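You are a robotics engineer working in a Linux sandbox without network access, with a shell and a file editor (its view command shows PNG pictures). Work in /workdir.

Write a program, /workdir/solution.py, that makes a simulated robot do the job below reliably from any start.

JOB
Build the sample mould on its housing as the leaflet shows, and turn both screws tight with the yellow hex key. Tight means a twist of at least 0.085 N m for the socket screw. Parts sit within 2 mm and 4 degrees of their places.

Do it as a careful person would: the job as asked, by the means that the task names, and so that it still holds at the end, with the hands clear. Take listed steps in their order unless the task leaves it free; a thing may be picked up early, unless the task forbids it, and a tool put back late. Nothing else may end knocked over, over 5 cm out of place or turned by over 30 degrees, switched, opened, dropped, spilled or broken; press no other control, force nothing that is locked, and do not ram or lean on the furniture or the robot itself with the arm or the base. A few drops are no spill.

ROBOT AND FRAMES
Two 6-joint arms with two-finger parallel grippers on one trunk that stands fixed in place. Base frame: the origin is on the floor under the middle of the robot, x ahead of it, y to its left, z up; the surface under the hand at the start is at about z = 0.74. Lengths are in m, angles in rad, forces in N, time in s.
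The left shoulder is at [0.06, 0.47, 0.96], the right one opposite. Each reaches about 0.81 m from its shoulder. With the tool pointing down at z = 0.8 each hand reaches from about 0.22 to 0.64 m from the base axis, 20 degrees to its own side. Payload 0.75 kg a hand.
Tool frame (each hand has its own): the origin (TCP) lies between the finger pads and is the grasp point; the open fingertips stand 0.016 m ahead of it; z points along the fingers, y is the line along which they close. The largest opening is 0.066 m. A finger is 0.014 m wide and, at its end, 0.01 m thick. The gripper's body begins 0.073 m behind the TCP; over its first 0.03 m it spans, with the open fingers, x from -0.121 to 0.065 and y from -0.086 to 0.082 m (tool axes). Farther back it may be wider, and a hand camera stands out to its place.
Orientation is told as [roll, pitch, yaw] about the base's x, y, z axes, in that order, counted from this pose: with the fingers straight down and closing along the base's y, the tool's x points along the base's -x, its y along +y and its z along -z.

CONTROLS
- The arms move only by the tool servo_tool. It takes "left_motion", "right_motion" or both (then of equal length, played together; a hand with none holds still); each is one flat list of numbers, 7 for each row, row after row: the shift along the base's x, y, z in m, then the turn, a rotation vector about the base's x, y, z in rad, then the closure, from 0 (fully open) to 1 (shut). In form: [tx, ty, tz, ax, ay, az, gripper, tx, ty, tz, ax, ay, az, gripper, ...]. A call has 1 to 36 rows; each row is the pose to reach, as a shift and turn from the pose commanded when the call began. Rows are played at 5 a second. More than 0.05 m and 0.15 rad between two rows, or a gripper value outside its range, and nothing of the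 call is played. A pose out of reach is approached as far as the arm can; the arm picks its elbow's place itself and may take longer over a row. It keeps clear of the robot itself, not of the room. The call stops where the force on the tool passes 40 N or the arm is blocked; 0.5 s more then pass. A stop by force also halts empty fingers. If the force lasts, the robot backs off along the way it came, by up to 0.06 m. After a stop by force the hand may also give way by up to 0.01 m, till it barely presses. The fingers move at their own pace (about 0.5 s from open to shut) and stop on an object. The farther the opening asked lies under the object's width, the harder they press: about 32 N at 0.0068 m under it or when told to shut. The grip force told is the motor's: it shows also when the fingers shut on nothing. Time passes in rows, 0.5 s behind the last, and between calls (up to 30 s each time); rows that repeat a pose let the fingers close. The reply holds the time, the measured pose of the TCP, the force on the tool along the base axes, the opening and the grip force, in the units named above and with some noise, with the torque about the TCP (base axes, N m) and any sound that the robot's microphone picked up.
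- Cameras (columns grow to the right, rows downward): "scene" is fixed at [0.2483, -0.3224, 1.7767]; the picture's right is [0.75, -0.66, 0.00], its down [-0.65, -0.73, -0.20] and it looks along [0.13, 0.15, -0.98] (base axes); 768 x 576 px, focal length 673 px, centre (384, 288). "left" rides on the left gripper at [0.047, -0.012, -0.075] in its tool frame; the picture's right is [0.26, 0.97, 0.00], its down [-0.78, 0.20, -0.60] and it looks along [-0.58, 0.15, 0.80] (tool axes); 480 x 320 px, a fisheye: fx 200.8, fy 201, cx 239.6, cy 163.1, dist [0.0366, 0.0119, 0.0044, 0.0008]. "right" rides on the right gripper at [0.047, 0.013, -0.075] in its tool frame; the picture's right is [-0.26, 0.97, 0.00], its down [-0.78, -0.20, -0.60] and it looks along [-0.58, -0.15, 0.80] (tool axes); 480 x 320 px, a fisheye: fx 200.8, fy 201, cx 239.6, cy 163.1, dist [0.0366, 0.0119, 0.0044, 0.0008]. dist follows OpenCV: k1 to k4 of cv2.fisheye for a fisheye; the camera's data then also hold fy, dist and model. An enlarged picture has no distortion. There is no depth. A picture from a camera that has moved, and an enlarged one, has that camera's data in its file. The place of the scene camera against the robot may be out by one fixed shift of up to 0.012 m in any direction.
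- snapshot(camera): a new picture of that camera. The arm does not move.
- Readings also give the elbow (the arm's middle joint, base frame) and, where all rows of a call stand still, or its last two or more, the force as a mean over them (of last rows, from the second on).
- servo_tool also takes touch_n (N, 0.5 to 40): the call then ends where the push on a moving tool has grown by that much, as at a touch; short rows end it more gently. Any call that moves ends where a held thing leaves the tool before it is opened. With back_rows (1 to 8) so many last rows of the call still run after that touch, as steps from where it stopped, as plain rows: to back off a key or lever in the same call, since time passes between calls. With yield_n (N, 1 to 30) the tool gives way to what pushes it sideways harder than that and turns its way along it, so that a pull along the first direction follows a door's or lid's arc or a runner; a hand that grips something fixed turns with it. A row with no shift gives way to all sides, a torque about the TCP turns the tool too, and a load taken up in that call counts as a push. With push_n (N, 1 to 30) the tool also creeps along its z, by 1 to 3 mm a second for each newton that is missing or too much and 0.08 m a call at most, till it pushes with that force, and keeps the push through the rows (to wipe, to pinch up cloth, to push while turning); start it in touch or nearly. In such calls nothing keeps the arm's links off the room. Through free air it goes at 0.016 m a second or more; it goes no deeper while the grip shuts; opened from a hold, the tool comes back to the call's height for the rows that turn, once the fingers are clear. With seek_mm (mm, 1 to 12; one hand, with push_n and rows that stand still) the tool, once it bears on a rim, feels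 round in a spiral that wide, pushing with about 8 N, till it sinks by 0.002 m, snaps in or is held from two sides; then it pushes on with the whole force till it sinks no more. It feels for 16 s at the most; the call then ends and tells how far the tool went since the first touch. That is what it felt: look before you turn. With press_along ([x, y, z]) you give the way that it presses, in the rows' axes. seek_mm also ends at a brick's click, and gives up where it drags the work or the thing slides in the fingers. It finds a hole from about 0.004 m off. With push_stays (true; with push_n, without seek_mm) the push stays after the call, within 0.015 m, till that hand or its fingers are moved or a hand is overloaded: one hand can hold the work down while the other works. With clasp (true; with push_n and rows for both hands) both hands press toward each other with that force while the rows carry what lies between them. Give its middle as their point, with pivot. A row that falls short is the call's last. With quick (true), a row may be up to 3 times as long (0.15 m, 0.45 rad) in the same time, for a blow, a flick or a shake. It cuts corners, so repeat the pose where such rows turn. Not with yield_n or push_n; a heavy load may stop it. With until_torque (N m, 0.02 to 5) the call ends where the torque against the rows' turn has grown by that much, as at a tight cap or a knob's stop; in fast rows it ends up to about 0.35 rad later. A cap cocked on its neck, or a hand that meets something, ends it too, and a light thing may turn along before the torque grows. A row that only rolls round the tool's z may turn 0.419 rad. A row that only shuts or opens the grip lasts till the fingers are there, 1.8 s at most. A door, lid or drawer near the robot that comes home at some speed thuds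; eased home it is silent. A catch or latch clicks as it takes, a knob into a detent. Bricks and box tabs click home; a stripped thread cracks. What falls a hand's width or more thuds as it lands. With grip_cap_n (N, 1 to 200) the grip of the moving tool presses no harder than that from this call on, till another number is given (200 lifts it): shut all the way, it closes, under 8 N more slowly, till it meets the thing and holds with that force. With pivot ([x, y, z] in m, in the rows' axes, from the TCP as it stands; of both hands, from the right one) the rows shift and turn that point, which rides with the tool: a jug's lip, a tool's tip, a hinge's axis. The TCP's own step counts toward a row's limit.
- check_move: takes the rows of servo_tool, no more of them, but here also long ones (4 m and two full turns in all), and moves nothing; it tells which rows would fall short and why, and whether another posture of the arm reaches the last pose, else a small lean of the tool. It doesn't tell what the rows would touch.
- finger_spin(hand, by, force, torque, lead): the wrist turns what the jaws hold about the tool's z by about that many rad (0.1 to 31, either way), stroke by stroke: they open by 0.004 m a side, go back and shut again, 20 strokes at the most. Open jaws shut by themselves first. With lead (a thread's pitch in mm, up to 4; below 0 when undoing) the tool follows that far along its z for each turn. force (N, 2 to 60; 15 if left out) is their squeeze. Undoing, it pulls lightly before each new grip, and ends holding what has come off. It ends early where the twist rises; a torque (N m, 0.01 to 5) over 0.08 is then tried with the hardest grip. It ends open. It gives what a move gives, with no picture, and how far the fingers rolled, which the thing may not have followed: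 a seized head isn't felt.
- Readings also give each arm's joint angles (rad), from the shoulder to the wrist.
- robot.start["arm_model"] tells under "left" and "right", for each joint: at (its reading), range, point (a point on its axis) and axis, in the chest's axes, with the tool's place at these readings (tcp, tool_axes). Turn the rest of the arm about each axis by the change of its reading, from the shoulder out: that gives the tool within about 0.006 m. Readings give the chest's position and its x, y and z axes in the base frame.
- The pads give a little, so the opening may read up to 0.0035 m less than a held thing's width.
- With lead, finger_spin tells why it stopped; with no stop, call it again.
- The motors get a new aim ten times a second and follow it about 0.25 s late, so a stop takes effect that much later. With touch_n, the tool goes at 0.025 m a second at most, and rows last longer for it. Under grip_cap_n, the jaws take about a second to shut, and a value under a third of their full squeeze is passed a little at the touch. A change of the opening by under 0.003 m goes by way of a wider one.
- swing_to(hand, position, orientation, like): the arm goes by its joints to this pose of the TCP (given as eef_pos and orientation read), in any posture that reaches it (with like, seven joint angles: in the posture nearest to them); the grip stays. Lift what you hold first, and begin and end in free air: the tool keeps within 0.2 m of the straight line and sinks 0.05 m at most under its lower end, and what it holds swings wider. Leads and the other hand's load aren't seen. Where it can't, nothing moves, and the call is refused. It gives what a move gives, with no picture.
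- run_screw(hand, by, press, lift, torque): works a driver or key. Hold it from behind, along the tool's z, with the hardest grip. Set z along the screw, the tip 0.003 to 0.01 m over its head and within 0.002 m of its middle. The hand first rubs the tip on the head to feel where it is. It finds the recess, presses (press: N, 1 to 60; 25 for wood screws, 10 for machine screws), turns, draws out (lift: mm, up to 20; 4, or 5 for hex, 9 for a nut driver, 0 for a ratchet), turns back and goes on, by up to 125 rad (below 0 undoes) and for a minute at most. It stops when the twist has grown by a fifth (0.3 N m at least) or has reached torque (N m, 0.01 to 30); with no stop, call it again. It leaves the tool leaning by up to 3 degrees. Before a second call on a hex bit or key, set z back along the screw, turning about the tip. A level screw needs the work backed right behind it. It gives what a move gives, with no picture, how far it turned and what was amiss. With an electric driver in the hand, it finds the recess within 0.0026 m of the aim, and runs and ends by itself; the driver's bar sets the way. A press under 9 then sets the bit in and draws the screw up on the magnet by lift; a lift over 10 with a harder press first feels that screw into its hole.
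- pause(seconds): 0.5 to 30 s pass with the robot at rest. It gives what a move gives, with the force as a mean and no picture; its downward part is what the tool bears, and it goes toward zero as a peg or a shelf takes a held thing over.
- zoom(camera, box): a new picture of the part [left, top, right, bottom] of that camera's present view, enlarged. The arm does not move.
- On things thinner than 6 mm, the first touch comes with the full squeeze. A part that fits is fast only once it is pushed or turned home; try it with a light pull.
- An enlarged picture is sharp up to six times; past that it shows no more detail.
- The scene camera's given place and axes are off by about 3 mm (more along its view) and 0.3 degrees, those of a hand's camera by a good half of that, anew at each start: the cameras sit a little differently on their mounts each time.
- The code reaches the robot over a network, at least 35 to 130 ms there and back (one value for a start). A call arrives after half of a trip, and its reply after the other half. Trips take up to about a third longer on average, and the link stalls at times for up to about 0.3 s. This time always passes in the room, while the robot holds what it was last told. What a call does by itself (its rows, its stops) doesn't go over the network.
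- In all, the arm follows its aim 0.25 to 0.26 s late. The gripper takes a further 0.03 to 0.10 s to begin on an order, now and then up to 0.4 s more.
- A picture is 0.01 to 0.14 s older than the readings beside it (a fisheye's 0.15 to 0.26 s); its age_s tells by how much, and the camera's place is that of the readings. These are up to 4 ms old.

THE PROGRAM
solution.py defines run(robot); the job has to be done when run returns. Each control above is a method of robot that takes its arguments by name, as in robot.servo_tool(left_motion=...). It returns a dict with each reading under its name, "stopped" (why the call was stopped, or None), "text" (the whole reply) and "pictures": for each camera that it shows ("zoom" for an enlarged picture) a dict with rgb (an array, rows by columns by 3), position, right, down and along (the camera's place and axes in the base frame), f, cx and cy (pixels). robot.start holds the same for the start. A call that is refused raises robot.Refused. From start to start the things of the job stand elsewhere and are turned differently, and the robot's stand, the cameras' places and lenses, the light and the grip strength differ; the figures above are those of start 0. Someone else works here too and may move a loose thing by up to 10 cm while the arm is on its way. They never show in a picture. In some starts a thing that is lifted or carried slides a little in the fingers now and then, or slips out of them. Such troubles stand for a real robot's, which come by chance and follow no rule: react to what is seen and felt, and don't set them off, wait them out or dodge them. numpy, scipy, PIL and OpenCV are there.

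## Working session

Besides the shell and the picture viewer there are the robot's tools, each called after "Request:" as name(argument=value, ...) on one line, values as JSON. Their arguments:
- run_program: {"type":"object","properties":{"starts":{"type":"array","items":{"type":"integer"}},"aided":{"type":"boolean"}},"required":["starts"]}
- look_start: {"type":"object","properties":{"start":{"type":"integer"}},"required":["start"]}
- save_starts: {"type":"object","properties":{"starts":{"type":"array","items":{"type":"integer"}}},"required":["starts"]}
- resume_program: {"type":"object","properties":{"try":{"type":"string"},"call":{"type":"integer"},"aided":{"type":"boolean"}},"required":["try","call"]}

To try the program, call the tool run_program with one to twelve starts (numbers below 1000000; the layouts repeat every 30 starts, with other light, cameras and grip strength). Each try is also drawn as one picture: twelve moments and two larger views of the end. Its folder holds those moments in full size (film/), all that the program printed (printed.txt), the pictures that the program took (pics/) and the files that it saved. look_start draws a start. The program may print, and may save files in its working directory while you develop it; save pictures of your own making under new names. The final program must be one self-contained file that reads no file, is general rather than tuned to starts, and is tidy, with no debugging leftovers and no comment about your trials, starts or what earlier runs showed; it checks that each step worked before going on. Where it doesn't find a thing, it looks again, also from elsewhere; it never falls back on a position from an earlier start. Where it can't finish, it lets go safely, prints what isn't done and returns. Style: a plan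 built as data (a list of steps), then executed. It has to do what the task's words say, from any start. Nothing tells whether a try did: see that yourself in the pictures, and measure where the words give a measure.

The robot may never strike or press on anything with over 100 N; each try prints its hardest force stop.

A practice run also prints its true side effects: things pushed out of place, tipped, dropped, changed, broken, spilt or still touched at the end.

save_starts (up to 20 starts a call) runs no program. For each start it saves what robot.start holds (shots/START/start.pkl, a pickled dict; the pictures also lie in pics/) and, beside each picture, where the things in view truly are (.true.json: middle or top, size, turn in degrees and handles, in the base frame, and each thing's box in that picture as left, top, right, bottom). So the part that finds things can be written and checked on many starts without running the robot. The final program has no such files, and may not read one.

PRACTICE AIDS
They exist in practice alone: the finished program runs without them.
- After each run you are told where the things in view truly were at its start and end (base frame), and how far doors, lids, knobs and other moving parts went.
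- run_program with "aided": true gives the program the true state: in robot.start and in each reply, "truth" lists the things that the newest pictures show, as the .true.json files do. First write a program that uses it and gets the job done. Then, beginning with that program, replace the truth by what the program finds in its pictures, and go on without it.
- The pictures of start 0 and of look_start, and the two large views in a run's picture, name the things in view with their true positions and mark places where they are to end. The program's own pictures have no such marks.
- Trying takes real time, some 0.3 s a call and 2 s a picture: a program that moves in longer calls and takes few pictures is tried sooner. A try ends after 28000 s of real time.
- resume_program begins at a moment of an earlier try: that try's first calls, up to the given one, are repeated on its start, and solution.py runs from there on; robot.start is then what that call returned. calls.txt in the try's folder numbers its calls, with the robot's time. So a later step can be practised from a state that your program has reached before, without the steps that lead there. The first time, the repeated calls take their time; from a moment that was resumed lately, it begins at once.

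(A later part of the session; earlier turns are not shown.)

```bash
cd /workdir; cat src/c_fit.py src/d_models.py
```

```text
# ---------------------------------------------------------------- pictures and edge fitting

DIRECTIONS = 8


def camera_pose(picture):
    axes = np.array([picture['right'], picture['down'], picture['along']], float).T
    u, _, vt = np.linalg.svd(axes)
    return pose(picture['position'], u @ vt)


class View:
    """An undistorted picture, the node of its camera and the things that may block it."""

    def __init__(self, picture, node, screens=()):
        self.rgb = np.asarray(picture['rgb'])[..., :3].astype(np.float32)
        self.f = float(picture['f'])
        self.centre = np.array([picture['cx'], picture['cy']], float) - 0.5
        self.size = np.array(self.rgb.shape[1::-1])
        self.node, self.screens = node, list(screens)
        self.smooth = cv2.GaussianBlur(self.rgb, (0, 0), 0.8)
        self.maps = {}

    def project(self, points):
        local = carry(inv(self.node.world), points)
        depth = np.maximum(local[..., 2:], 1e-4)
        return self.centre + self.f * local[..., :2] / depth, local[..., 2]

    def inside(self, pixels, border=3):
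        return np.all((pixels > border) & (pixels < self.size - 1 - border), -1)

    def on_plane(self, pixels, height):
        T = self.node.world
        flat_rays = (np.asarray(pixels, float) - self.centre) / self.f
        rays = np.concatenate([flat_rays, np.ones_like(flat_rays[..., :1])], -1) @ T[:3, :3].T
        return T[:3, 3] + rays * ((height - T[2, 3]) / rays[..., 2:])

    def colours(self, pixels):
        pixels = np.asarray(pixels, np.float32)
        grid = pixels.reshape(len(pixels), -1, 2)
        found = cv2.remap(self.smooth, grid[..., 0], grid[..., 1], cv2.INTER_LINEAR, borderMode=cv2.BORDER_REPLICATE)
        return found.reshape(pixels.shape[:-1] + (3,))

    def edge_evidence(self, blur, directions, pixels):
        """How much of an edge lies across these directions near these pixels."""
        if 0 not in self.maps:
            self.maps[0] = oriented_edges(self.smooth)
        shrink = max(1, blur // 2)
        if blur not in self.maps:
            kernel = np.ones((2 * int(blur / 2 + 0.5) + 1,) * 2, np.uint8)
            self.maps[blur] = np.array([
                cv2.GaussianBlur(cv2.dilate(m, kernel)[::shrink, ::shrink], (0, 0), 0.6 * blur / shrink)
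                for m in self.maps[0]])
        maps = self.maps[blur]
        columns, rows = (np.clip((pixels[..., k] / shrink + 0.5).astype(np.int32), 0, maps.shape[2 - k] - 1)
                         for k in (0, 1))
        return maps[directions, rows, columns]

    def clear(self, points, things):
        return in_sight(self.node.world[:3, 3], points, [(t.shape, t.world) for t in things], self.screens)


def in_sight(eye, points, bodies, screens):
    """Which points no body and no screen hides from the eye. Screens are less exact, so they count as larger."""
    seen = np.ones(len(points), bool)
    lengths = np.linalg.norm(points - eye, axis=1)
    rays = (points - eye) / lengths[:, None]

    def passing(middle, radius):
        along = np.clip(rays @ middle, 0, lengths)
        return seen & (middle @ middle - along * (2 * rays @ middle - along) < (radius + 2 * MM) ** 2)

    for (shape, T), grown in [(b, -0.12 * MM) for b in bodies] + [(s, 0.3 * MM) for s in screens]:
        if not shape.solids or not passing(carry(T, shape.middle) - eye, shape.radius).any():
            continue
        local_eye, local = (eye - T[:3, 3]) @ T[:3, :3], (points - T[:3, 3]) @ T[:3, :3]
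        for solid in shape.solids:
            near = passing(carry(T, solid.middle) - eye, solid.radius)
            if near.any() and solid.outside(local_eye) > grown:
                seen[near] = ~solid.hides(local_eye, local[near], grown)
    return seen


def oriented_edges(image, level=3.0):
    gx = cv2.Sobel(image, cv2.CV_32F, 1, 0, scale=1 / 8)
    gy = cv2.Sobel(image, cv2.CV_32F, 0, 1, scale=1 / 8)
    xx, yy, xy = (cv2.GaussianBlur(m.mean(2), (0, 0), 0.7) for m in (gx * gx, gy * gy, gx * gy))
    strength = np.sqrt(np.hypot(xx - yy, 2 * xy))
    weight = strength ** 2 / (strength ** 2 + level ** 2)
    cos, sin = (xx - yy) / (strength ** 2 + 1e-6), 2 * xy / (strength ** 2 + 1e-6)
    angles = np.arange(DIRECTIONS, dtype=np.float32) * np.float32(2 * np.pi / DIRECTIONS)
    return np.array([weight * np.maximum(cos * np.cos(a) + sin * np.sin(a), 0) ** 2 for a in angles], np.float32)


class Trace:
    """The edge points of one thing in one view, and how they move with the free nodes."""

    def __init__(self, view, thing, others, free, spacing):
        camera, T = view.node.world, thing.world
        eye = carry(inv(T), camera[:3, 3])
        step = spacing * max(norm(eye) - 0.03, 0.05) / view.f
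        points, directions, numbers = thing.shape.edge_points(eye, step)
        points, directions = carry(T, points), directions @ T[:3, :3].T
        pixels, depth = view.project(points)
        along = view.project(points + 1e-4 * directions)[0] - pixels
        speed = np.linalg.norm(along, axis=1)
        keep = view.inside(pixels) & (depth > 0.02) & (speed * depth > 0.2e-4 * view.f)
        keep[keep] = view.clear(points[keep], others)
        self.view, self.thing = view, thing
        self.pixels, self.numbers, points = pixels[keep], numbers[keep], points[keep]
        self.along = along[keep] / speed[keep, None]
        self.normals = self.along[:, ::-1] * [-1, 1]
        slope = (self.pixels - view.centre) / view.f
        lens = (camera[:3, :2].T[None] - slope[..., None] * camera[:3, 2]) * (view.f / depth[keep])[:, None, None]
        self.motion = np.zeros((len(points), 2, 6 * len(free)))
        for k, node in enumerate(free):
            sign = (node in thing.lineage()) - (node in view.node.lineage())
            if sign:
                W = node.world
                arms = np.cross((points - W[:3, 3])[:, None], lens)
                self.motion[..., 6 * k:6 * k + 6] = sign * np.concatenate([lens @ W[:3, :3], arms @ W[:3, :3]], -1)
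        self.rows = np.einsum('ni,nij->nj', self.normals, self.motion)

    def search(self, reach):
        """The strongest few edges along each point's normal: their offsets and how sure each is."""
        steps = np.arange(-reach - 1.5, reach + 1.6, 0.5)
        line = self.pixels[:, None] + steps[None, :, None] * self.normals[:, None]
        profile = sum(self.view.colours(line + s * self.along[:, None]) for s in (-1.5, 0, 1.5)) / 3
        slope = np.sqrt(((profile[:, 2:] - profile[:, :-2]) ** 2).mean(-1))
        left, middle, right = slope[:, :-2], slope[:, 1:-1], slope[:, 2:]
        peaks = np.where((middle > left) & (middle >= right), middle, 0)
        best = np.argsort(-peaks, 1)[:, :4]
        a, b, c, height = (np.take_along_axis(m, best, 1) for m in (left, middle, right, peaks))
        self.offsets = steps[2:-2][best] + 0.25 * (c - a) / np.maximum(2 * b - a - c, 1e-3) * (height > 0)
        self.sureness = height ** 2 / (height ** 2 + 2.5 ** 2) * np.sqrt(height / np.maximum(height[:, :1], 1e-6))


class Fit:
    """Moves the free nodes until the things' edges lie on the edges in the views."""

    def __init__(self, views, things, free, prior, blockers=()):
        self.views, self.things, self.free = list(views), list(things), list(free)
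        self.blockers = list(dict.fromkeys(self.things + list(blockers)))
        self.start = [node.T.copy() for node in self.free]
        self.prior = self.covariance = prior
        self.support, self.seen = {}, {}

    def traces(self, spacing):
        found = [Trace(view, thing, self.blockers, self.free, spacing) for view in self.views for thing in self.things]
        return [trace for trace in found if len(trace.pixels) > 2]

    def offset(self):
        steps = [inv(T) @ node.T for T, node in zip(self.start, self.free)]
        return np.concatenate([np.r_[S[:3, 3], rotvec(S)] for S in steps])

    def move(self, step):
        for node, part in zip(self.free, step.reshape(-1, 6)):
            Node.correct(node, part)

    def undo(self):
        for T, node in zip(self.start, self.free):
            node.T = T.copy()

    def run(self, tries=800):
        """Search as widely as the prior asks for, then refine."""
        traces = self.traces(9)
        if traces:
            root = np.linalg.cholesky(self.prior)
            rows = np.vstack([t.rows for t in traces]) @ root
            sweeps, ways = np.linalg.svd(rows / np.sqrt(len(rows)), full_matrices=False)[1:]
            if norm(sweeps) > 2.5:
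                self.rough(traces, root @ ways[sweeps > 0.5][:8].T, norm(sweeps), tries)
            self.fine((7, 4, 3) if norm(sweeps) > 1.2 else (4, 3))
        return self

    def rough(self, traces, root, sweep, tries):
        """A random search over the prior, narrowing round the best guesses."""
        random = np.random.default_rng(0)
        size = root.shape[1]
        guesses = random.standard_normal((tries, size)) * random.choice([0.7, 1.4], (tries, 1))
        guesses[0] = 0
        count = sum(len(t.pixels) for t in traces)
        for blur in [b for b in (12, 8, 8, 5, 5, 3, 3, 2, 2) if b <= max(3, 0.7 * sweep)]:
            score = -0.004 * (guesses ** 2).sum(1)
            for t in traces:
                kind = np.round(np.arctan2(t.normals[:, 1], t.normals[:, 0]) / np.pi * DIRECTIONS).astype(int)
                moves = (t.motion @ root).reshape(-1, size).astype(np.float32)
                at = (guesses.astype(np.float32) @ moves.T).reshape(tries, -1, 2) + t.pixels.astype(np.float32)
                score = score + t.view.edge_evidence(blur, kind % DIRECTIONS, at).sum(1) / count
            best = guesses[np.argsort(-score)[:tries // 25]]
            parents = best[(random.random(tries) ** 2 * len(best)).astype(int)]
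            mix = best[random.integers(len(best), size=tries)] - best[random.integers(len(best), size=tries)]
            guesses = parents + mix * random.random((tries, 1)) * 0.7 + random.standard_normal((tries, size)) * min(
                0.3, 0.25 * blur / sweep)
            guesses[:len(best)] = best
        self.move(root @ guesses[0])

    def fine(self, reaches=(8, 4, 3)):
        """Least squares on the edges found near each point, each weighed by how well it agrees."""
        information = np.linalg.inv(self.prior)
        for reach in reaches:
            traces = self.traces(5)
            self.support, self.seen = dict.fromkeys(self.things, 0.0), dict.fromkeys(self.things, 0)
            if not traces:
                break
            for t in traces:
                t.search(reach)
            rows = np.vstack([t.rows for t in traces])
            offsets = np.vstack([t.offsets for t in traces])
            sureness = np.vstack([t.sureness for t in traces])
            share = np.concatenate([1 / np.sqrt(np.bincount(t.numbers)[t.numbers]) for t in traces])
            pull, step = information @ self.offset(), np.zeros(len(information))
            for width in np.geomspace(reach / 2, max(0.8, reach / 6), 7):
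                misses = offsets - (rows @ step)[:, None]
                likely = sureness * np.exp(-0.5 * (misses / width) ** 2)
                weights = likely / (likely.sum(1, keepdims=True) + 0.15)
                scaled = weights * share[:, None] / max(0.6, 0.5 * width) ** 2
                normal = rows.T @ (rows * scaled.sum(1)[:, None]) + information
                step = np.linalg.solve(normal, rows.T @ (scaled * offsets).sum(1) - pull)
            self.covariance = np.linalg.inv(normal)
            self.move(step)
            hits = (sureness * np.exp(-0.5 * (misses / 1.2) ** 2)).max(1)
            for t, part in zip(traces, np.split(hits, np.cumsum([len(t.pixels) for t in traces]))):
                self.support[t.thing] += part.sum()
                self.seen[t.thing] += len(part)
        return self

    def quality(self, things=None):
        """The share of the things' visible edges that the views bear out."""
        things = self.things if things is None else things
        return sum(self.support.get(t, 0) for t in things) / (sum(self.seen.get(t, 0) for t in things) + 5)

    def spread(self, node):
        k = 6 * self.free.index(node)
        return self.covariance[k:k + 6, k:k + 6]


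# ---------------------------------------------------------------- the things of the job, in mm

TABLE = 0.74


def plate_shape(half_length, height, holes):
    shape = Shape().block((-half_length, half_length), (-25, 25), (0, height))
    for x, diameter in holes:
        for side in {x, -x}:
            shape.ring(side, 0, height, diameter)
    return shape


def core_plate_shape():
    shape = Shape().block((-70, 70), (-25, 25), (0, 20), filled=False)
    shape.block((-23.5, 23.5), (-16.5, 16.5), (12, 20), filled=False)
    shape.solid(box_corners((-70, 70), (-25, 25), (0, 12)))
    for side in (-1, 1):
        shape.solid(box_corners((side * 23.5, side * 70), (-25, 25), (0, 20)))
        shape.solid(box_corners((-70, 70), (side * 16.5, side * 25), (0, 20)))
        shape.ring(side * 38, 0, 20, 11).ring(side * 13, 0, 12, 7)
    return shape


def insert_shape():
    shape = Shape().block((-23, 23), (-16, 16), (0, 16))
    for side in (-1, 1):
        shape.rectangle((side * 6, side * 20), (-11, 11), 16).ring(side * 13, 0, 14.5, 7)
    shape.solids = [Solid(box_corners((-23, 23), (-16, 16), (0, 14.4)) * MM)]
    for side in (-1, 1):
        shape.solid(box_corners((-23, 23), (side * 11, side * 16), (0, 16)))
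        shape.solid(box_corners((side * 20, side * 23), (-16, 16), (0, 16)))
    return shape


def bush_shape():
    shape = Shape().rod(0, 0, (0, 11.5), 12).block((-27, 27), (-13, 13), (11.5, 19.2)).rod(0, 0, (19.2, 25.7), 18)
    return shape.ring(18, 0, 19.2, 7.4).ring(-18, 0, 19.2, 7.4)


def key_shape():
    shape = Shape().rod(0, 0, (0, 88), 5.3, rims=(True, False))
    for y in (-7, 7):
        for z in (89, 103):
            shape.outline([(-31, y, z), (31, y, z)], closed=False)
    for x in (-35, 35):
        for y in (-6, 6):
            shape.outline([(x, y, 91), (x, y, 101)], closed=False)
        for z in (90, 102):
            shape.outline([(x, -5, z), (x, 5, z)], closed=False)
    return shape.solid(box_corners((-35, 35), (-7, 7), (89, 103)))


def housing_shape():
    shape = Shape().block((-99.7, 99.7), (-44.6, 44.6), (0, 15.7))
    for side in (-1, 1):
        shape.block((side * 52.3, side * 69.9), (-24.7, 24.7), (15.7, 66))
        shape.rod(side * 38, 0, (15.7, 99.5), 9.8, rims=(True, False))
        shape.rod(side * 38, 0, (99.5, 103.7), 9.8, top=5.5, rims=(False, True))
        for y in (-36, 36):
            shape.ring(side * 91, y, 18, 4).ring(side * 91, y, 17, 8)
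    return shape


def pin_rack_shape():
    shape = Shape().block((-70, 70), (-16, 16), (0, 11.9))
    for x in (16, 58):
        shape.rod(x, 0, (11.9, 23), 8.7)
    return shape.ring(-55, 0, 11.9, 11).ring(-18, 0, 11.9, 11)


def screw_rack_shape():
    shape = Shape().block((-85, 85), (-16, 16), (0, 19.9))
    return shape.ring(-45, 0, 19.9, 13).ring(20, 0, 19.9, 7).ring(65, 0, 19.9, 7)


def leaflet_shape():
    return Shape(20).solid([(x, y, z) for x in (-210, 210) for y, z in ((-97, 0), (97, 0), (56, 265), (62, 265))])


SHAPES = {
    'ejector plate': plate_shape(50, 10, [(38, 11), (13, 11)]),
    'retainer plate': plate_shape(50, 10, [(38, 11), (13, 7)]),
    'core plate': core_plate_shape(),
    'cavity plate': plate_shape(70, 20, [(38, 11), (18, 6.5), (0, 13)]),
    'insert': insert_shape(),
    'bush': bush_shape(),
    'pin': Shape().rod(0, 0, (0, 5), 10).rod(0, 0, (5, 70.3), 6, rims=(True, False)).ring(0, 0, 71, 4.6),
    'spring': Shape().rod(0, 0, (0, 29), 19.6).ring(0, 0, 29, 11.7).ring(0, 0, 0, 11.7),
    'screw': Shape().rod(0, 0, (0, 14), 5.8, rims=(True, False)).rod(0, 0, (14, 19.7), 10).ring(0, 0, 20, 6.3),
    'key': key_shape(),
    'housing': housing_shape(),
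    'pin rack': pin_rack_shape(),
    'screw rack': screw_rack_shape(),
    'leaflet': leaflet_shape(),
    'key stand': Shape().block((-18, 18), (-18, 18), (0, 45)).ring(0, 0, 45, 7.4),
}

WEIGHTS = {'core plate': 3.3, 'cavity plate': 3.3, 'ejector plate': 1.2, 'retainer plate': 1.2, 'insert': 0.6}

FINGER_SECTIONS = [(15, -2, 8.5, 0, 2.5), (-35, -22, 26, 4, 24), (-52, -25, 31, 5, 27), (-73, -22, 27, 6, 27)]
FINGER_EDGES = [[(7.5, -0.17, 15), (-0.9, -0.17, 15)], [(-2.5, 0.15, 12.2), (-15.7, 3.84, -20)],
                [(8.4, 4, 13), (13.05, 13.56, -10)]]
PAD = ((-7, 7), (0, 10), (-5, 16))
HAND_BLOCKS = [((-20, 24), (-82, 82), (-105, -73)), ((-38, 32), (-82, 82), (-112, -90)),
               ((-40, 20), (-22, 22), (-140, -100)), ((-121, -62), (-26, 26), (-142, -93)),
               ((-70, -35), (-20, 20), (-138, -110)), ((-33, 33), (-33, 33), (-230, -135))]


@lru_cache(None)
def hand_shape(opening, camera_side, padded=True):
    """The gripper at this opening. The pads reach farther than the pictures show."""
    shape = Shape(5)
    for side in (-1, 1):
        shape.solid([(x, side * (opening / 2 + y), z) for z, back, front, inner, outer in FINGER_SECTIONS
                     for x in (back, front) for y in (inner, outer)])
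        if padded:
            shape.solid((box_corners(*PAD) + [0, opening / 2, 0]) * [1, side, 1])
    for block in HAND_BLOCKS:
        shape.solid(box_corners(*block))
    return shape.solid(box_corners((22, 65), (-14 * camera_side - 12, -14 * camera_side + 12), (-95, -71)))


def fingertip_shape(opening):
    shape = Shape()
    for side, edge in product((-1, 1), FINGER_EDGES):
        shape.outline((np.array(edge) + [0, opening / 2, 0]) * [1, side, 1], closed=False)
    return shape


PLATFORM = Shape(30).solid(box_corners((-300, 193), (-610, 610), (700, 846)))
LINK_SHAPE = Shape(30).solid(box_corners((-45, 45), (-45, 45), (-20, 300)))
```

```bash
cd /workdir; cat src/e_belief.py src/f_arm.py
```

```text
# ---------------------------------------------------------------- what is known, and how well

class Belief:
    """The joint covariance of all poses and of the arms' errors: an extended Kalman filter."""

    def __init__(self):
        self.P = np.zeros((0, 0))
        self.slots = {}

    def enter(self, node, spread):
        """Start afresh with this node."""
        if node not in self.slots:
            self.slots[node] = slice(len(self.P), len(self.P) + len(spread))
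            self.P = block_diag(self.P, spread)
        self.fade(node, np.zeros(len(spread)), spread)

    def loosen(self, node, spread):
        self.fade(node, np.ones(len(spread)), spread)

    def fade(self, node, kept, spread):
        slot = self.slots[node]
        self.P[slot] *= kept[:, None]
        self.P[:, slot] *= kept
        self.P[slot, slot] += spread

    def sensitivity(self, nodes):
        G = np.zeros((6 * len(nodes), len(self.P)))
        for k, node in enumerate(nodes):
            G[6 * k:6 * k + 6, self.slots[node]] = node.sensitivity()
        return G

    def spread(self, nodes):
        G = self.sensitivity(nodes)
        return G @ self.P @ G.T + 1e-12 * np.eye(len(G))

    def fit(self, views, things, blockers=()):
        nodes = [n for node in list(things) + [view.node for view in views] for n in node.lineage()]
        free = [node for node in dict.fromkeys(nodes) if node in self.slots]
        return Fit(views, things, free, self.spread(free), blockers)

    def absorb(self, fit):
        """Take over a fit's result, and what follows from it for everything else."""
        offset = fit.offset()
        fit.undo()
        gain = np.linalg.solve(fit.prior, self.sensitivity(fit.free) @ self.P).T
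        self.P -= gain @ (fit.prior - fit.covariance) @ gain.T
        self.P = (self.P + self.P.T) / 2
        for node, slot in self.slots.items():
            node.correct(gain[slot] @ offset)


# ---------------------------------------------------------------- the arms

WIDEST = 0.066
ERROR_SIZES = np.r_[np.array([0.7, 0.7, 0.7, 1.0, 3.0, 3.0]) * DEG, np.ones(3) * 8 * MM]
WOBBLE = np.r_[np.ones(3) * 1.0 * MM, np.ones(3) * 0.3 * DEG]
JITTER = np.r_[np.ones(3) * 0.1 * MM, np.ones(3) * 0.05 * DEG]
AIM_WEIGHTS = np.array([1, 1, 0.4, 0.025, 0.025, 0.025])
SAG = np.array([0, 50, 22, 75, 40, 0]) * 1e-3
GIVE = np.array([9, 4.6, 4, 12.5, 11.3, 50]) * 1e-3
STICKING = np.array([3, 10, 10.5, 3.5, 5, 4]) * 1e-3
JOINT_COSTS = np.array([0.1, 0.05, 0.05, 0.14, 0.14, 0.03])
CREEP_SHARES = np.array([0.85, 0.8, 0.7, 0.6, 0.6, 0.6])
CREEP_STEPS = np.array([0.5, 1.2, 1.65, 2, 2, 2]) * 1e-3


class Trouble(Exception):
    """A step went wrong in a way that another go may mend."""


class Arm(Node):
    """One arm; the node is the pose where its tool truly is.

    The errors are the offsets of the six joints, the shift of the arm's base, and a rest that
    changes with the posture. The joints stick and sag, so each one is commanded beyond its aim.
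    """

    def __init__(self, robot, side, belief):
        super().__init__(np.eye(4))
        self.robot, self.side, self.belief = robot, side, belief
        self.sign = 1 if side == 'left' else -1
        self.chain = Chain(robot.start['arm_model'][side], np.array(robot.start['chest position']))
        self.errors = np.zeros(15)
        self.learnt, self.urge, self.restless = np.zeros((2, 6)), np.zeros(6), False
        self.opening, self.held, self.gripped, self.other = WIDEST, None, 0.0, None
        self.press = 0.0
        self.q = self.command = np.array(robot.start[side + '_joint angles'])[Chain.REAL]
        belief.enter(self, np.diag(np.r_[ERROR_SIZES, WOBBLE] ** 2))
        self.sense(robot.start)
        picture = robot.start['pictures'][side]
        self.camera = Node(inv(self.T) @ camera_pose(picture), self)
        self.lens = picture['f'], np.array([picture['cx'], picture['cy']]), np.array(picture['rgb'].shape[1::-1])
        belief.enter(self.camera, spread_of((2, 2, 3), 0.2))

    def true_pose(self, q):
        return nudged(shifted(self.chain.fk(q + self.errors[:6]), self.errors[6:9]), self.errors[9:])

    def joints_for(self, T):
        """The joint readings at which the tool is truly at this pose, or None."""
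        q = self.chain.ik(shifted(nudged(T, -self.errors[9:]), -self.errors[6:9]))
        return None if q is None else q - self.errors[:6]

    def sensitivity(self):
        G = np.c_[self.chain.jacobian(self.q + self.errors[:6]), np.eye(6)[:, :3], np.eye(6)]
        return block_diag(self.T[:3, :3].T, self.T[:3, :3].T) @ G

    def correct(self, step):
        self.errors += step
        self.T = self.true_pose(self.q)

    def sense(self, reply):
        axes = Rotation.from_euler('xyz', reply[self.side + '_orientation']).as_matrix() @ TOOL_DOWN
        coarse = np.array(reply[self.side + '_joint angles'])[Chain.REAL]
        q = self.chain.ik(pose(reply[self.side + '_eef_pos'], axes))
        q = coarse if q is None or np.abs(q - coarse).max() > 0.1 else q
        kept = np.exp(-norm(q - self.q) / 0.6)
        self.errors[9:] *= kept
        self.belief.fade(self, np.r_[np.ones(9), np.full(6, kept)],
                         np.diag(np.r_[np.zeros(9), WOBBLE ** 2 * (1 - kept ** 2) + JITTER ** 2]))
        self.q, self.T = q, self.true_pose(q)
        self.width = reply[self.side + '_grip_width']
        self.wrench = np.r_[reply[self.side + '_wrist_force'], reply[self.side + '_torque']]
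        self.shape = hand_shape(round(self.width / MM), self.sign)

    def call(self, control, **arguments):
        reply = getattr(self.robot, control)(**arguments)
        self.sense(reply)
        self.other.sense(reply)
        self.restless, self.urge = True, np.zeros(6)
        return reply

    def rest(self):
        """Take the strain off the joints, which would go on creeping towards their commands."""
        if self.restless:
            self.swing(self.q - self.band(self.q).mean(0))
            self.restless = False

    def bodies(self, q=None, loaded=True):
        """The shapes of the hand, of the two links and of the load, each with its pose."""
        q = self.q if q is None else q
        T, (_, points, axes) = self.true_pose(q), self.chain.frames(q)
        found = [(self.shape, T)]
        for a, b in (points[1:3], points[2:4]):
            along = unit(b - a)
            found.append((LINK_SHAPE, pose(a, np.c_[np.cross(axes[1], along), axes[1], along])))
        return found + ([(self.held.shape, T @ self.held.T)] if self.held and loaded else [])

    def band(self, q):
        """By how much each joint ends beyond its command when it turns forward (first row) and backward."""
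        T, points, axes = self.chain.frames(q)
        lever, outer = (np.cross(at - points, axes)[:, 2] for at in ((T[:3, 3] + points[3]) / 2, T[:3, 3]))
        load = (WEIGHTS.get(self.held.kind, 0) if self.held else 0) - self.press
        middle = SAG * lever + GIVE * outer * load
        half = STICKING * (1 + np.array([0, 2.3 * lever[1] + 0.16 * outer[1] * load, 0, 0, 0, 0]))
        return np.array([middle - half, middle + half]) + self.learnt

    def play(self, commands, openings=None, **stops):
        """Send joint commands as rows of poses."""
        openings = [self.opening] * len(commands) if openings is None else openings
        rows, last = [], self.command
        for command, opening in zip(commands, openings):
            step = gap(self.chain.fk(last), self.chain.fk(command))
            count = 1 + int(max(norm(step[:3]) / 0.044, norm(step[3:]) / 0.14))
            rows += [(last + (command - last) * (k + 1) / count, opening) for k in range(count)]
            last = command
        for first in range(0, len(rows), 36):
            begin = self.chain.fk(self.command)
            motion = [np.r_[gap(begin, self.chain.fk(command)), np.clip(1 - opening / WIDEST, 0, 1)]
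                      for command, opening in rows[first:first + 36]]
            self.command, self.opening = rows[first:first + 36][-1]
            self.check(self.call('servo_tool', **{self.side + '_motion': np.concatenate(motion).tolist()}, **stops))

    def swing(self, command):
        """Send one joint command. This is far more exact than a row."""
        T = self.chain.fk(command)
        try:
            reply = self.call('swing_to', hand=self.side, position=T[:3, 3].tolist(),
                              orientation=Rotation.from_matrix(T[:3, :3] @ TOOL_DOWN).as_euler('xyz').tolist(),
                              like=np.insert(command, 2, 0).tolist())
        except self.robot.Refused:
            return self.play([command])
        self.command = command
        self.check(reply)

    def check(self, reply):
        if reply['stopped']:
            self.command = self.q
            self.learnt[:] = 0
        if self.held and self.width < self.gripped - 1.8 * MM:
            raise Trouble(f'the {self.held.kind} has left the {self.side} hand')
        if reply['stopped']:
            raise Trouble(f'the {self.side} hand was stopped: {reply["stopped"]}')

    def commands_for(self, path):
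        """The commands that give these joint readings, and which way each joint turns last (or 0)."""
        lag, anchor, ways, commands = self.q - self.command, self.q, np.zeros(6), []
        for q in path:
            turning = np.abs(q - anchor) > 0.3e-3
            ways = np.where(turning, np.sign(q - anchor), ways)
            anchor = np.where(turning, q, anchor)
            command = q - np.where(ways == 0, lag, np.where(ways > 0, *self.band(q)))
            command[2] = max(command[2], self.chain.crook + 0.08)
            commands.append(command)
        return commands, ways

    def follow(self, path, **stops):
        """Go through these joint readings, one to a row."""
        self.learnt *= 0.5
        self.play(self.commands_for(path)[0], **stops)

    def step_to(self, q, free=True):
        """One short move. In free air, learn from where the joints end."""
        before = self.q
        (command,), ways = self.commands_for([q])
        slack = command - (q - before) - self.command
        if np.abs(q - before).max() > 8e-3 and np.abs(slack).max() > 12e-3:
            self.swing(self.command + 0.85 * slack)
        self.swing(command)
        if free:
            stuck = (self.q - before) * ways < np.minimum(0.3 * np.abs(q - before), 1.5e-3)
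            news = (self.q - q) * np.abs(ways) - stuck * ways * 0.05 * np.ptp(self.band(q), axis=0)
            self.learnt += np.where(ways > 0, [news, 0.3 * news], [0.3 * news, news])
            self.learnt = np.clip(self.learnt, -0.02, 0.02)

    def line_to(self, T, stride):
        """The joint readings along a straight line, so many metres apart."""
        step = gap(self.T, T)
        count = 1 + int(max(norm(step[:3]) / stride, norm(step[3:]) / (4 * stride)))
        path = [self.joints_for(between(self.T, T, (k + 1) / count)) for k in range(count)]
        if any(q is None for q in path) or np.abs(np.diff([self.q] + path, axis=0)).max() > 1.5:
            raise Trouble(f'the {self.side} hand cannot reach that far')
        return path

    def glide(self, T, stride=0.025, free=True):
        for q in self.line_to(T, stride):
            self.step_to(q, free)

    def miss(self, T, point):
        return np.r_[carry(T, point) - carry(self.T, point), gap(self.T, T)[3:]]

    def creep(self, T, point):
        """One step of a slow servo that brings a point of the tool to its place in this pose."""
        A = self.chain.jacobian(self.q + self.errors[:6], point) * AIM_WEIGHTS[:, None]
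        step = np.linalg.solve(A.T @ A + np.diag(JOINT_COSTS ** 2), A.T @ (self.miss(T, point) * AIM_WEIGHTS))
        urge = np.clip(np.where(step * self.urge > 0, self.urge + 0.28 * step, 1e-6 * step), -0.012, 0.012)
        band = self.band(self.q)
        lead = CREEP_SHARES * np.ptp(band, axis=0) / 2 * np.clip(step / CREEP_STEPS, -1, 1)
        self.swing(self.q - band.mean(0) + lead + 0.52 * step + urge)
        self.urge = urge

    def settle(self, T, point, sideways, height, tries=8):
        """Creep till the point is within so many mm of its place."""
        for _ in range(tries):
            miss = self.miss(T, point) / MM
            if norm(miss[:2]) < sideways and abs(miss[2]) < height:
                return
            self.creep(T, point)

    def grip(self, opening, pace=0.008):
        """Open or shut the fingers, by so many metres a row."""
        self.rest()
        count = int(np.clip(abs(opening - self.width) / pace, 1, 8))
        self.play([self.command] * (count + 2), list(np.linspace(self.width, opening, count + 1)[1:]) + [opening] * 2)
        return self.width

    def fisheye(self, points, T=None):
        """Where points lie in the hand camera's picture."""
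        f, centre, _ = self.lens
        local = carry(inv((self.T if T is None else T) @ self.camera.T), points)
        aside = np.linalg.norm(local[:, :2], axis=1, keepdims=True) + 1e-9
        angle = np.arctan2(aside, local[:, 2:])
        return centre + f * angle * (1 + 0.04 * angle ** 2) * local[:, :2] / aside
```

```bash
cd /workdir; cat src/g_cell.py src/h_grips.py
```

```text
# ---------------------------------------------------------------- the work cell: free paths and looks

class Thing(Node):
    def __init__(self, kind, T):
        super().__init__(T, shape=SHAPES[kind])
        self.kind, self.fixed = kind, False

    @property
    def middle(self):
        return carry(self.world, self.shape.middle)

    @property
    def corners(self):
        return carry(self.world, self.shape.corners)


class Obstacles:
    """Bodies to keep clear of, and the table."""

    def __init__(self, bodies, table=TABLE):
        self.bodies, self.table = [(shape, T, inv(T)) for shape, T in bodies], table
        corners = [carry(T, shape.corners) for shape, T in bodies]
        self.low = np.array([c.min(0) for c in corners]).reshape(-1, 3)
        self.high = np.array([c.max(0) for c in corners]).reshape(-1, 3)

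    def room(self, bodies, within):
        """How near these bodies come to an obstacle, up to a limit."""
        for shape, T in bodies:
            corners, back = carry(T, shape.corners), inv(T)
            low, high = corners.min(0), corners.max(0)
            within = min(within, low[2] - self.table)
            reach = max(within, 0)
            for k in np.flatnonzero(((self.low < high + reach) & (self.high > low - reach)).all(1)):
                other, place, other_back = self.bodies[k]
                within = min(within, other.distance(carry(other_back @ T, shape.skeleton), reach),
                             shape.distance(carry(back @ place, other.skeleton), reach))
        return within


def tool_pose(position, yaw, tilt=0.0):
    """The tool pointing down and, by the tilt, towards the heading that its camera looks in."""
    return pose(position, rot(UP * yaw) @ rot([0, -tilt, 0]) @ TOOL_DOWN)


class Cell:
    """The robot and all that is known of the things before it."""

    def __init__(self, robot):
        self.robot, self.belief, self.things = robot, Belief(), []
        self.arms = [Arm(robot, side, self.belief) for side in ('left', 'right')]
        self.arms[0].other, self.arms[1].other = self.arms[::-1]
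        self.overview = robot.start['pictures']['scene']
        self.scene = Node(camera_pose(self.overview))
        self.belief.enter(self.scene, spread_of((5, 5, 8), 0.3))

    def add(self, kind, T, spread):
        thing = Thing(kind, T)
        self.things.append(thing)
        self.belief.enter(thing, spread)
        return thing

    def all_of(self, kind):
        return [thing for thing in self.things if thing.kind == kind]

    def obstacles(self, without=(), table=TABLE):
        bodies = [(t.shape, t.world) for t in self.things if t not in without and t.parent not in self.arms]
        return Obstacles(bodies + [(PLATFORM, np.eye(4))], table)

    # -- moving

    def raised(self, arm, q, height):
        """The posture with the wrist lifted round the shoulder, and the tool turned as before."""
        T, points, axes = arm.chain.frames(q)
        wrist = points[3] - points[0]
        lifted = arm.chain.ik(shifted(T, rot(-axes[1] * height / norm(wrist)) @ wrist - wrist))
        return q if lifted is None or np.abs(lifted - q).max() > 1.2 else lifted

    def tucked(self, arm, q):
        """The posture drawn in towards the shoulder, high above the table."""
        return np.array([q[0], -0.35, 1.75, 0, 1.5, q[5]])

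    def routes(self, arm, goal):
        start = arm.q
        if np.abs(goal - start).max() < 0.5:
            yield [start, goal]
        for height in (0.04, 0.09, 0.15, 0.22):
            yield [start, self.raised(arm, start, height), self.raised(arm, goal, height), goal]
        for height in (0.08, 0.16):
            ends = [self.raised(arm, q, height) for q in (start, goal)]
            for middle in ([(start + goal) / 2], [start, goal]):
                yield [start, ends[0]] + [self.tucked(arm, q) for q in middle] + [ends[1], goal]

    def rows_along(self, arm, corners):
        """Joint readings along a route, one to a row, with rounded corners and a soft start and stop."""
        fine = np.vstack([np.linspace(a, b, 9)[:-1] for a, b in zip(corners, corners[1:])] + corners[-1:])
        poses = [arm.chain.fk(q) for q in fine]
        steps = [gap(a, b) for a, b in zip(poses, poses[1:])]
        clock = np.cumsum([0] + [max(norm(s[:3]) / 0.036, norm(s[3:]) / 0.125, 1e-6) for s in steps])
        times = np.linspace(0, clock[-1], int(clock[-1]) + 2)
        rows = np.array([np.interp(times, clock, column) for column in fine.T]).T
        padded = np.vstack([rows[:1], rows, rows[-1:], rows[-1:]])
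        return (padded[:-2] + padded[1:-1] + padded[2:]) / 3

    def free_route(self, arm, goal):
        obstacles, partner = self.obstacles(), Obstacles(arm.other.bodies(), 0)
        ends = [(arm.true_pose(q)[:3, 3], obstacles.room(arm.bodies(q), 0.02)) for q in (arm.q, goal)]
        apart = min(0.045, 0.8 * partner.room(arm.bodies(), 0.06))

        def free(q):
            bodies = arm.bodies(q)
            margin = min([0.02] + [0.7 * room - MM + 0.15 * norm(bodies[0][1][:3, 3] - at) for at, room in ends])
            return obstacles.room(bodies, 0.02) >= margin and partner.room(bodies, 0.05) >= apart

        for corners in self.routes(arm, goal):
            rows = self.rows_along(arm, corners)
            if all(free(q) for q in rows[::-1]) and all(free(q) for q in (rows[1:] + rows[:-1]) / 2):
                return list(rows)
        return None

    def travel(self, arm, T):
        """Bring the tool to a pose by a free path; the other arm makes way if need be."""
        goal = arm.joints_for(T)
        if goal is None or arm.chain.room(goal) < 0:
            raise Trouble(f'the {arm.side} hand cannot reach its place')
        rows = self.free_route(arm, goal)
        if rows is None and not self.parked(arm.other):
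            self.park(arm.other, alone=True)
            rows = self.free_route(arm, goal)
        self.go(arm, rows)

    def go(self, arm, rows):
        if rows is None:
            raise Trouble(f'the {arm.side} hand has no free path')
        arm.follow(rows + rows[-1:])

    def rest_pose(self, arm):
        return tool_pose([0.15, arm.sign * 0.72, 1.08], arm.sign * 1.2)

    def parked(self, arm):
        return norm(gap(arm.T, self.rest_pose(arm))[:3]) < 0.06

    def park(self, arm, alone=False):
        if self.parked(arm):
            return
        if alone:
            self.go(arm, self.free_route(arm, arm.joints_for(self.rest_pose(arm))))
        else:
            self.travel(arm, self.rest_pose(arm))

    # -- looking

    def screens(self):
        hands = [(hand_shape(round(arm.width / MM), arm.sign, False), arm.T) for arm in self.arms]
        return hands + [body for arm in self.arms for body in arm.bodies()[1:3]]

    def zoom(self, camera, pixels, size, least, node):
        """An enlarged view that takes in these pixels."""
        low, high = pixels.min(0), pixels.max(0)
        extent = np.minimum(np.maximum(high - low, least), size)
        corner = np.clip((low + high - extent) / 2, 0, size - extent)
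        box = [int(v) for v in np.r_[corner, corner + extent]]
        picture = self.robot.zoom(camera=camera, box=box)['pictures']['zoom']
        return View(picture, node, self.screens())

    def hand_view(self, arm, points, margin=10):
        arm.rest()
        size = arm.lens[2]
        pixels = arm.fisheye(points)
        pixels = np.clip(np.vstack([pixels - margin, pixels + margin]), size * [0.14, 0.02], size * [0.86, 0.98])
        return self.zoom(arm.side, pixels, size, 56, arm.camera)

    def scene_view(self, points, margin=8):
        whole = View(self.overview, self.scene)
        pixels = whole.project(points)[0]
        return self.zoom('scene', np.vstack([pixels - margin, pixels + margin]), whole.size, whole.size / 6, self.scene)

    def study(self, views, things, sure=(), least=0.45, tries=800):
        """Fit the things to the views. If the views bear them out, and each sure one too, learn from it."""
        things = [t for t in things if any(v.inside(v.project(t.corners)[0], -20).any() for v in views) or t in sure]
        if not things:
            return False
        fit = self.belief.fit(views, things, self.things).run(tries)
        if min([fit.quality()] + [fit.quality([thing]) for thing in sure]) < least:
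            fit.undo()
            return False
        self.belief.absorb(fit)
        return True

    def sights(self):
        return [thing for thing in self.things if thing.kind != 'leaflet']

    def landmarks(self):
        return [thing for thing in self.things if thing.fixed and thing.kind != 'leaflet']

    def find_fingertips(self, arm):
        """Learn where the camera sits against the open fingers."""
        tips = Node(np.eye(4), arm, fingertip_shape(arm.width / MM))
        view = self.hand_view(arm, carry(arm.T, np.vstack(tips.shape.lines)))
        view.screens = []
        fit = self.belief.fit([view], [tips]).run(2000)
        if fit.quality() < 0.7:
            fit.undo()
            return False
        self.belief.absorb(fit)
        return True

    def calibrate(self, arm):
        """Learn the arm's errors from wide views of the table in different postures."""
        bearing = np.arctan2(*(self.housing.middle - arm.chain.shoulder)[1::-1])
        for k, (reach, swing, yaw, tilt) in enumerate(((0.33, 0, 0, 0.2), (0.42, 0.4, -1.2, 0.3), (0.36, -0.15, 1.3, 0))):
            position = arm.chain.shoulder + reach * heading(bearing + arm.sign * swing) - UP * (0.01 + 0.015 * k)
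            self.travel(arm, tool_pose(position, bearing + arm.sign * yaw, tilt))
            if k == 0:
                self.find_fingertips(arm)
            view = self.hand_view(arm, carry(arm.camera.world, [[-0.7, -0.6, 1], [0.7, 0.45, 1]]), 0)
            self.study([view], self.sights(), tries=2000)

    def vantage(self, arm, marks, avoid):
        """A pose from which this arm sees the marks well, and across the other arm's line of sight."""
        target = marks.mean(0)
        options = [arm.T]
        for distance, azimuth, slope, angle in product((0.17, 0.23, 0.3, 0.4), range(0, 360, 20), (20, 35, 50), (40, 52)):
            T = tool_pose((0, 0, 0), azimuth * DEG, (90 - slope - angle) * DEG)
            way = heading(azimuth * DEG) * np.cos(slope * DEG) - UP * np.sin(slope * DEG)
            options.append(shifted(T, target - distance * way - carry(T, arm.camera.T[:3, 3])))
        eyes = (np.array(options) @ arm.camera.T)[:, :3, 3]
        distances = np.linalg.norm(target - eyes, axis=1)
        alike = (target - eyes) @ unit(target - arm.other.camera.world[:3, 3]) / distances
        costs = 0.5 * strain(arm, np.array(options)) + (distances / 0.2) ** 2 + 5 * alike ** 2
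        framed = np.abs(arm.fisheye(marks) / arm.lens[2] - 0.5).max() < 0.33
        costs[0] += -1.5 if framed else np.inf
        obstacles, partner, best = self.obstacles(), Obstacles(avoid, 0), (np.inf, None)
        for k in np.argsort(costs):
            if costs[k] >= best[0]:
                break
            q = arm.joints_for(options[k])
            bodies = [] if q is None else arm.bodies(q)
            if bodies and obstacles.room(bodies, 0.03) >= 0.03 and partner.room(bodies, 0.06) >= 0.06:
                seen = in_sight(eyes[k], marks, [body[:2] for body in obstacles.bodies], bodies[:1] + avoid[:3])
                best = min(best, (costs[k] + 8 * (1 - seen.mean()) ** 2, k))
        return None if best[1] is None else options[best[1]]


# ---------------------------------------------------------------- choosing grips

# Two faces to press on: their heading, distance, half length and heights, and how low the fingertips may end.
Pinch = namedtuple('Pinch', 'turn width half heights lows')
Grip = namedtuple('Grip', 'T width cost')
Hop = namedtuple('Hop', 'arm width take give')
Stop = namedtuple('Stop', 'station T tool opening')

PINCHES = {
    'ejector plate': [Pinch(0, 50, 50, (0, 10), (2,))],
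    'retainer plate': [Pinch(0, 50, 50, (0, 10), (2,))],
    'core plate': [Pinch(0, 50, 70, (0, 20), (4, 10))],
    'cavity plate': [Pinch(0, 50, 70, (0, 20), (4, 10))],
    'insert': [Pinch(0, 32, 23, (0, 16), (3, 9.5)), Pinch(90, 46, 16, (0, 16), (3,))],
    'bush': [Pinch(0, 26, 27, (11.5, 19.2), (13,)), Pinch(90, 54, 13, (11.5, 19.2), (9, 13))],
    'pin': [Pinch(0, 6, 0, (5, 71), (14, 24, 34, 46))],
    'spring': [Pinch(0, 19.6, 0, (0, 29), (4, 11))],
    'screw': [Pinch(0, 10, 0, (14, 20), (10, 12.5))],
    'key': [Pinch(0, 16, 35, (88, 104), ())],
}
PAD_POINTS = np.array([(x, 0, z) for x in range(-5, 8) for z in range(-5, 16)]) * MM
FINGERTIP = np.array([2, 0, 15]) * MM
HOP_COST = 5.0


@lru_cache(None)
def grips_of(kind):
    """The tool's poses against a part that hold it well, each with a cost."""
    if kind == 'key':
        return [Grip(tool_pose(UP * 0.096, 0, tilt * DEG) @ pose(-UP * 0.003), 0.016, 0) for tilt in range(0, 80, 10)]
    grips, part = {}, Obstacles([(SHAPES[kind], np.eye(4))], -1)
    for pinch, tilt in product(PINCHES[kind], np.arange(-60, 91, 10) * DEG):
        offsets = [x for x in (0, -12, 12, -24, 24) if abs(x) <= pinch.half / 2]
        for low, offset, depth in product(pinch.lows, offsets, (4,) if pinch.half else (11, 5, 1, -2)):
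            tip = np.array([offset + depth * np.sin(tilt), 0, low + 7 * abs(np.sin(tilt)) + 1]) * MM
            T = tool_pose(tip, 0, tilt) @ pose(-FINGERTIP)
            x, _, z = carry(T, PAD_POINTS).T / MM
            touch = (np.abs(x) <= max(pinch.half, 1)) & (z >= pinch.heights[0]) & (z <= pinch.heights[1])
            T = flat((0, 0, 0), pinch.turn * DEG) @ T
            hand = hand_shape(round(pinch.width) + 6, 1)
            if touch.sum() > 3 and part.room([(hand, T)], 0.003) > 0.0022:
                lever = np.hypot(x[touch].std(), z[touch].std())
                cost = (2.5 / lever) ** 2 + (x[touch].mean() / 12) ** 2 + (low / 40) ** 2 * (kind == 'pin')
                grips[tuple(np.round(T / (2 * MM)).ravel())] = Grip(T, pinch.width * MM, cost)
    return list(grips.values())


@lru_cache(None)
def spins_of(kind):
    """The turns that leave a part as it was."""
    count = 2 if PINCHES[kind][0].half else 12
    spins = [flat((0, 0, 0), 2 * np.pi * k / count) for k in range(count)]
    if kind == 'spring':
        spins += [turned(S, [0, np.pi, 0], SHAPES[kind].middle) for S in spins]
    return np.array(spins)


def strain(arm, tools):
    """How awkward these poses of the tool are for the arm; infinite where it can't take them."""
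    q = arm.chain.postures(nudged(np.eye(4), -np.r_[arm.errors[6:9], 0, 0, 0]) @ tools)
    reach = (arm.chain.upper + arm.chain.fore) * np.cos((q[..., 2] - arm.chain.crook) / 2)
    room = arm.chain.room(q - arm.errors[:6])
    cost = (np.maximum(reach - 0.52, 0) / 0.035) ** 2 + (np.maximum(0.7 - q[..., 4], 0) / 0.2) ** 2
    cost += (np.maximum(0.4 - room, 0) / 0.2) ** 2 + (1 + tools[..., 2, 2]) * 1.5
    return np.where((reach < 0.598) & (room > 0.1) & (q[..., 4] > 0.2), cost, np.inf)


class Station:
    """A pose in which a part is taken or put, and what each grip of each arm costs there.

    The costs are hopeful at first; check() adds what the things round about have to say.
    """

    def __init__(self, arms, kind, T, obstacles, lift, spares=(14, 7), extra=0.0):
        self.arms, self.grips, self.T = arms, grips_of(kind), T
        self.obstacles, self.lift, self.spares = obstacles, lift, spares
        self.poses = T @ spins_of(kind)
        self.tools = self.poses[:, None] @ np.array([grip.T for grip in self.grips])
        solids = hand_shape(min(66, round(PINCHES[kind][0].width) + spares[-1]), 1).solids
        fingers, body = (self.tools[..., 2, :3] @ np.vstack([solid.corners for solid in part]).T
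                         + self.tools[..., 2, 3:] - TABLE for part in (solids[:4], solids[4:]))
        above = (fingers.min(-1) > 0.8 * MM) & (body.min(-1) > 8 * MM)
        self.cost = np.full((2,) + above.shape, np.inf)
        for cost, arm in zip(self.cost, arms):
            low = self.tools[above]
            cost[above] = extra + np.maximum(strain(arm, low), strain(arm, pose(UP * lift) @ low))
        self.least = self.cost.min(1).ravel()
        self.stops = {}

    def room(self, arm, tool, opening):
        hand, room = hand_shape(round(opening / MM), arm.sign), 0.006
        for height in np.linspace(0, self.lift, int(self.lift / 0.016) + 2):
            room = self.obstacles.room([(hand, shifted(tool, UP * height))], room)
            if room < 1.2 * MM:
                break
        return room

    def check(self, choice):
        """The best way to take this arm and grip here, or None if the check has changed its cost."""
        side, g = divmod(choice, len(self.grips))
        index = side, self.cost[side, :, g].argmin(), g
        if index in self.stops:
            return self.stops[index]
        arm, tool, width = self.arms[side], self.tools[index[1:]], self.grips[g].width
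        q, options = arm.joints_for(tool), [(np.inf, 0)]
        shut = self.room(arm, tool, width - MM)
        if shut > 1.2 * MM and q is not None and self.obstacles.room(arm.bodies(q)[1:3], 0.01) >= 0.01:
            for k, spare in enumerate(self.spares):
                opening = min(WIDEST, width + spare * MM)
                room = min(shut, self.room(arm, tool, opening))
                options.append((1.5 * k + ((0.006 - room) / 0.003) ** 2 if room > 1.2 * MM else np.inf, opening))
        cost, opening = min(options)
        self.cost[index] += cost
        self.least = self.cost.min(1).ravel()
        self.stops[index] = Stop(self, self.poses[index[1]], tool, opening)
        return None


def cheapest_chain(source, relays, goals, limit=60.0):
    """The cheapest hops from the source to a goal, by way of two relays at most; None if there are none."""
    stations = relays + goals
    gripping = np.tile([grip.cost for grip in source.grips], 2) + HOP_COST
    for _ in range(4000):
        least = np.array([station.least for station in stations])
        holding, layers, best = source.least + gripping, [], (limit, None, None)
        for hop in range(3 if relays else 1):
            choices = (holding + least).argmin(1)
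            arrived = (holding + least).min(1)
            goal = len(relays) + arrived[len(relays):].argmin()
            best = min(best, (arrived[goal], hop, goal), key=lambda option: option[0])
            leaving = (arrived[:, None] + least + gripping)[:max(len(relays), 1)]
            layers.append((choices, leaving.argmin(0)))
            holding = leaving.min(0)
        _, last, end = best
        if last is None:
            return None
        chain = []
        for hop in range(last, -1, -1):
            choice = layers[hop][0][end]
            begin = layers[hop - 1][1][choice] if hop else None
            side, g = divmod(choice, len(source.grips))
            chain.insert(0, Hop(source.arms[side], source.grips[g].width,
                                (stations[begin] if hop else source).check(choice), stations[end].check(choice)))
            end = begin
        if all(hop.take and hop.give for hop in chain):
            return chain
    return None
```

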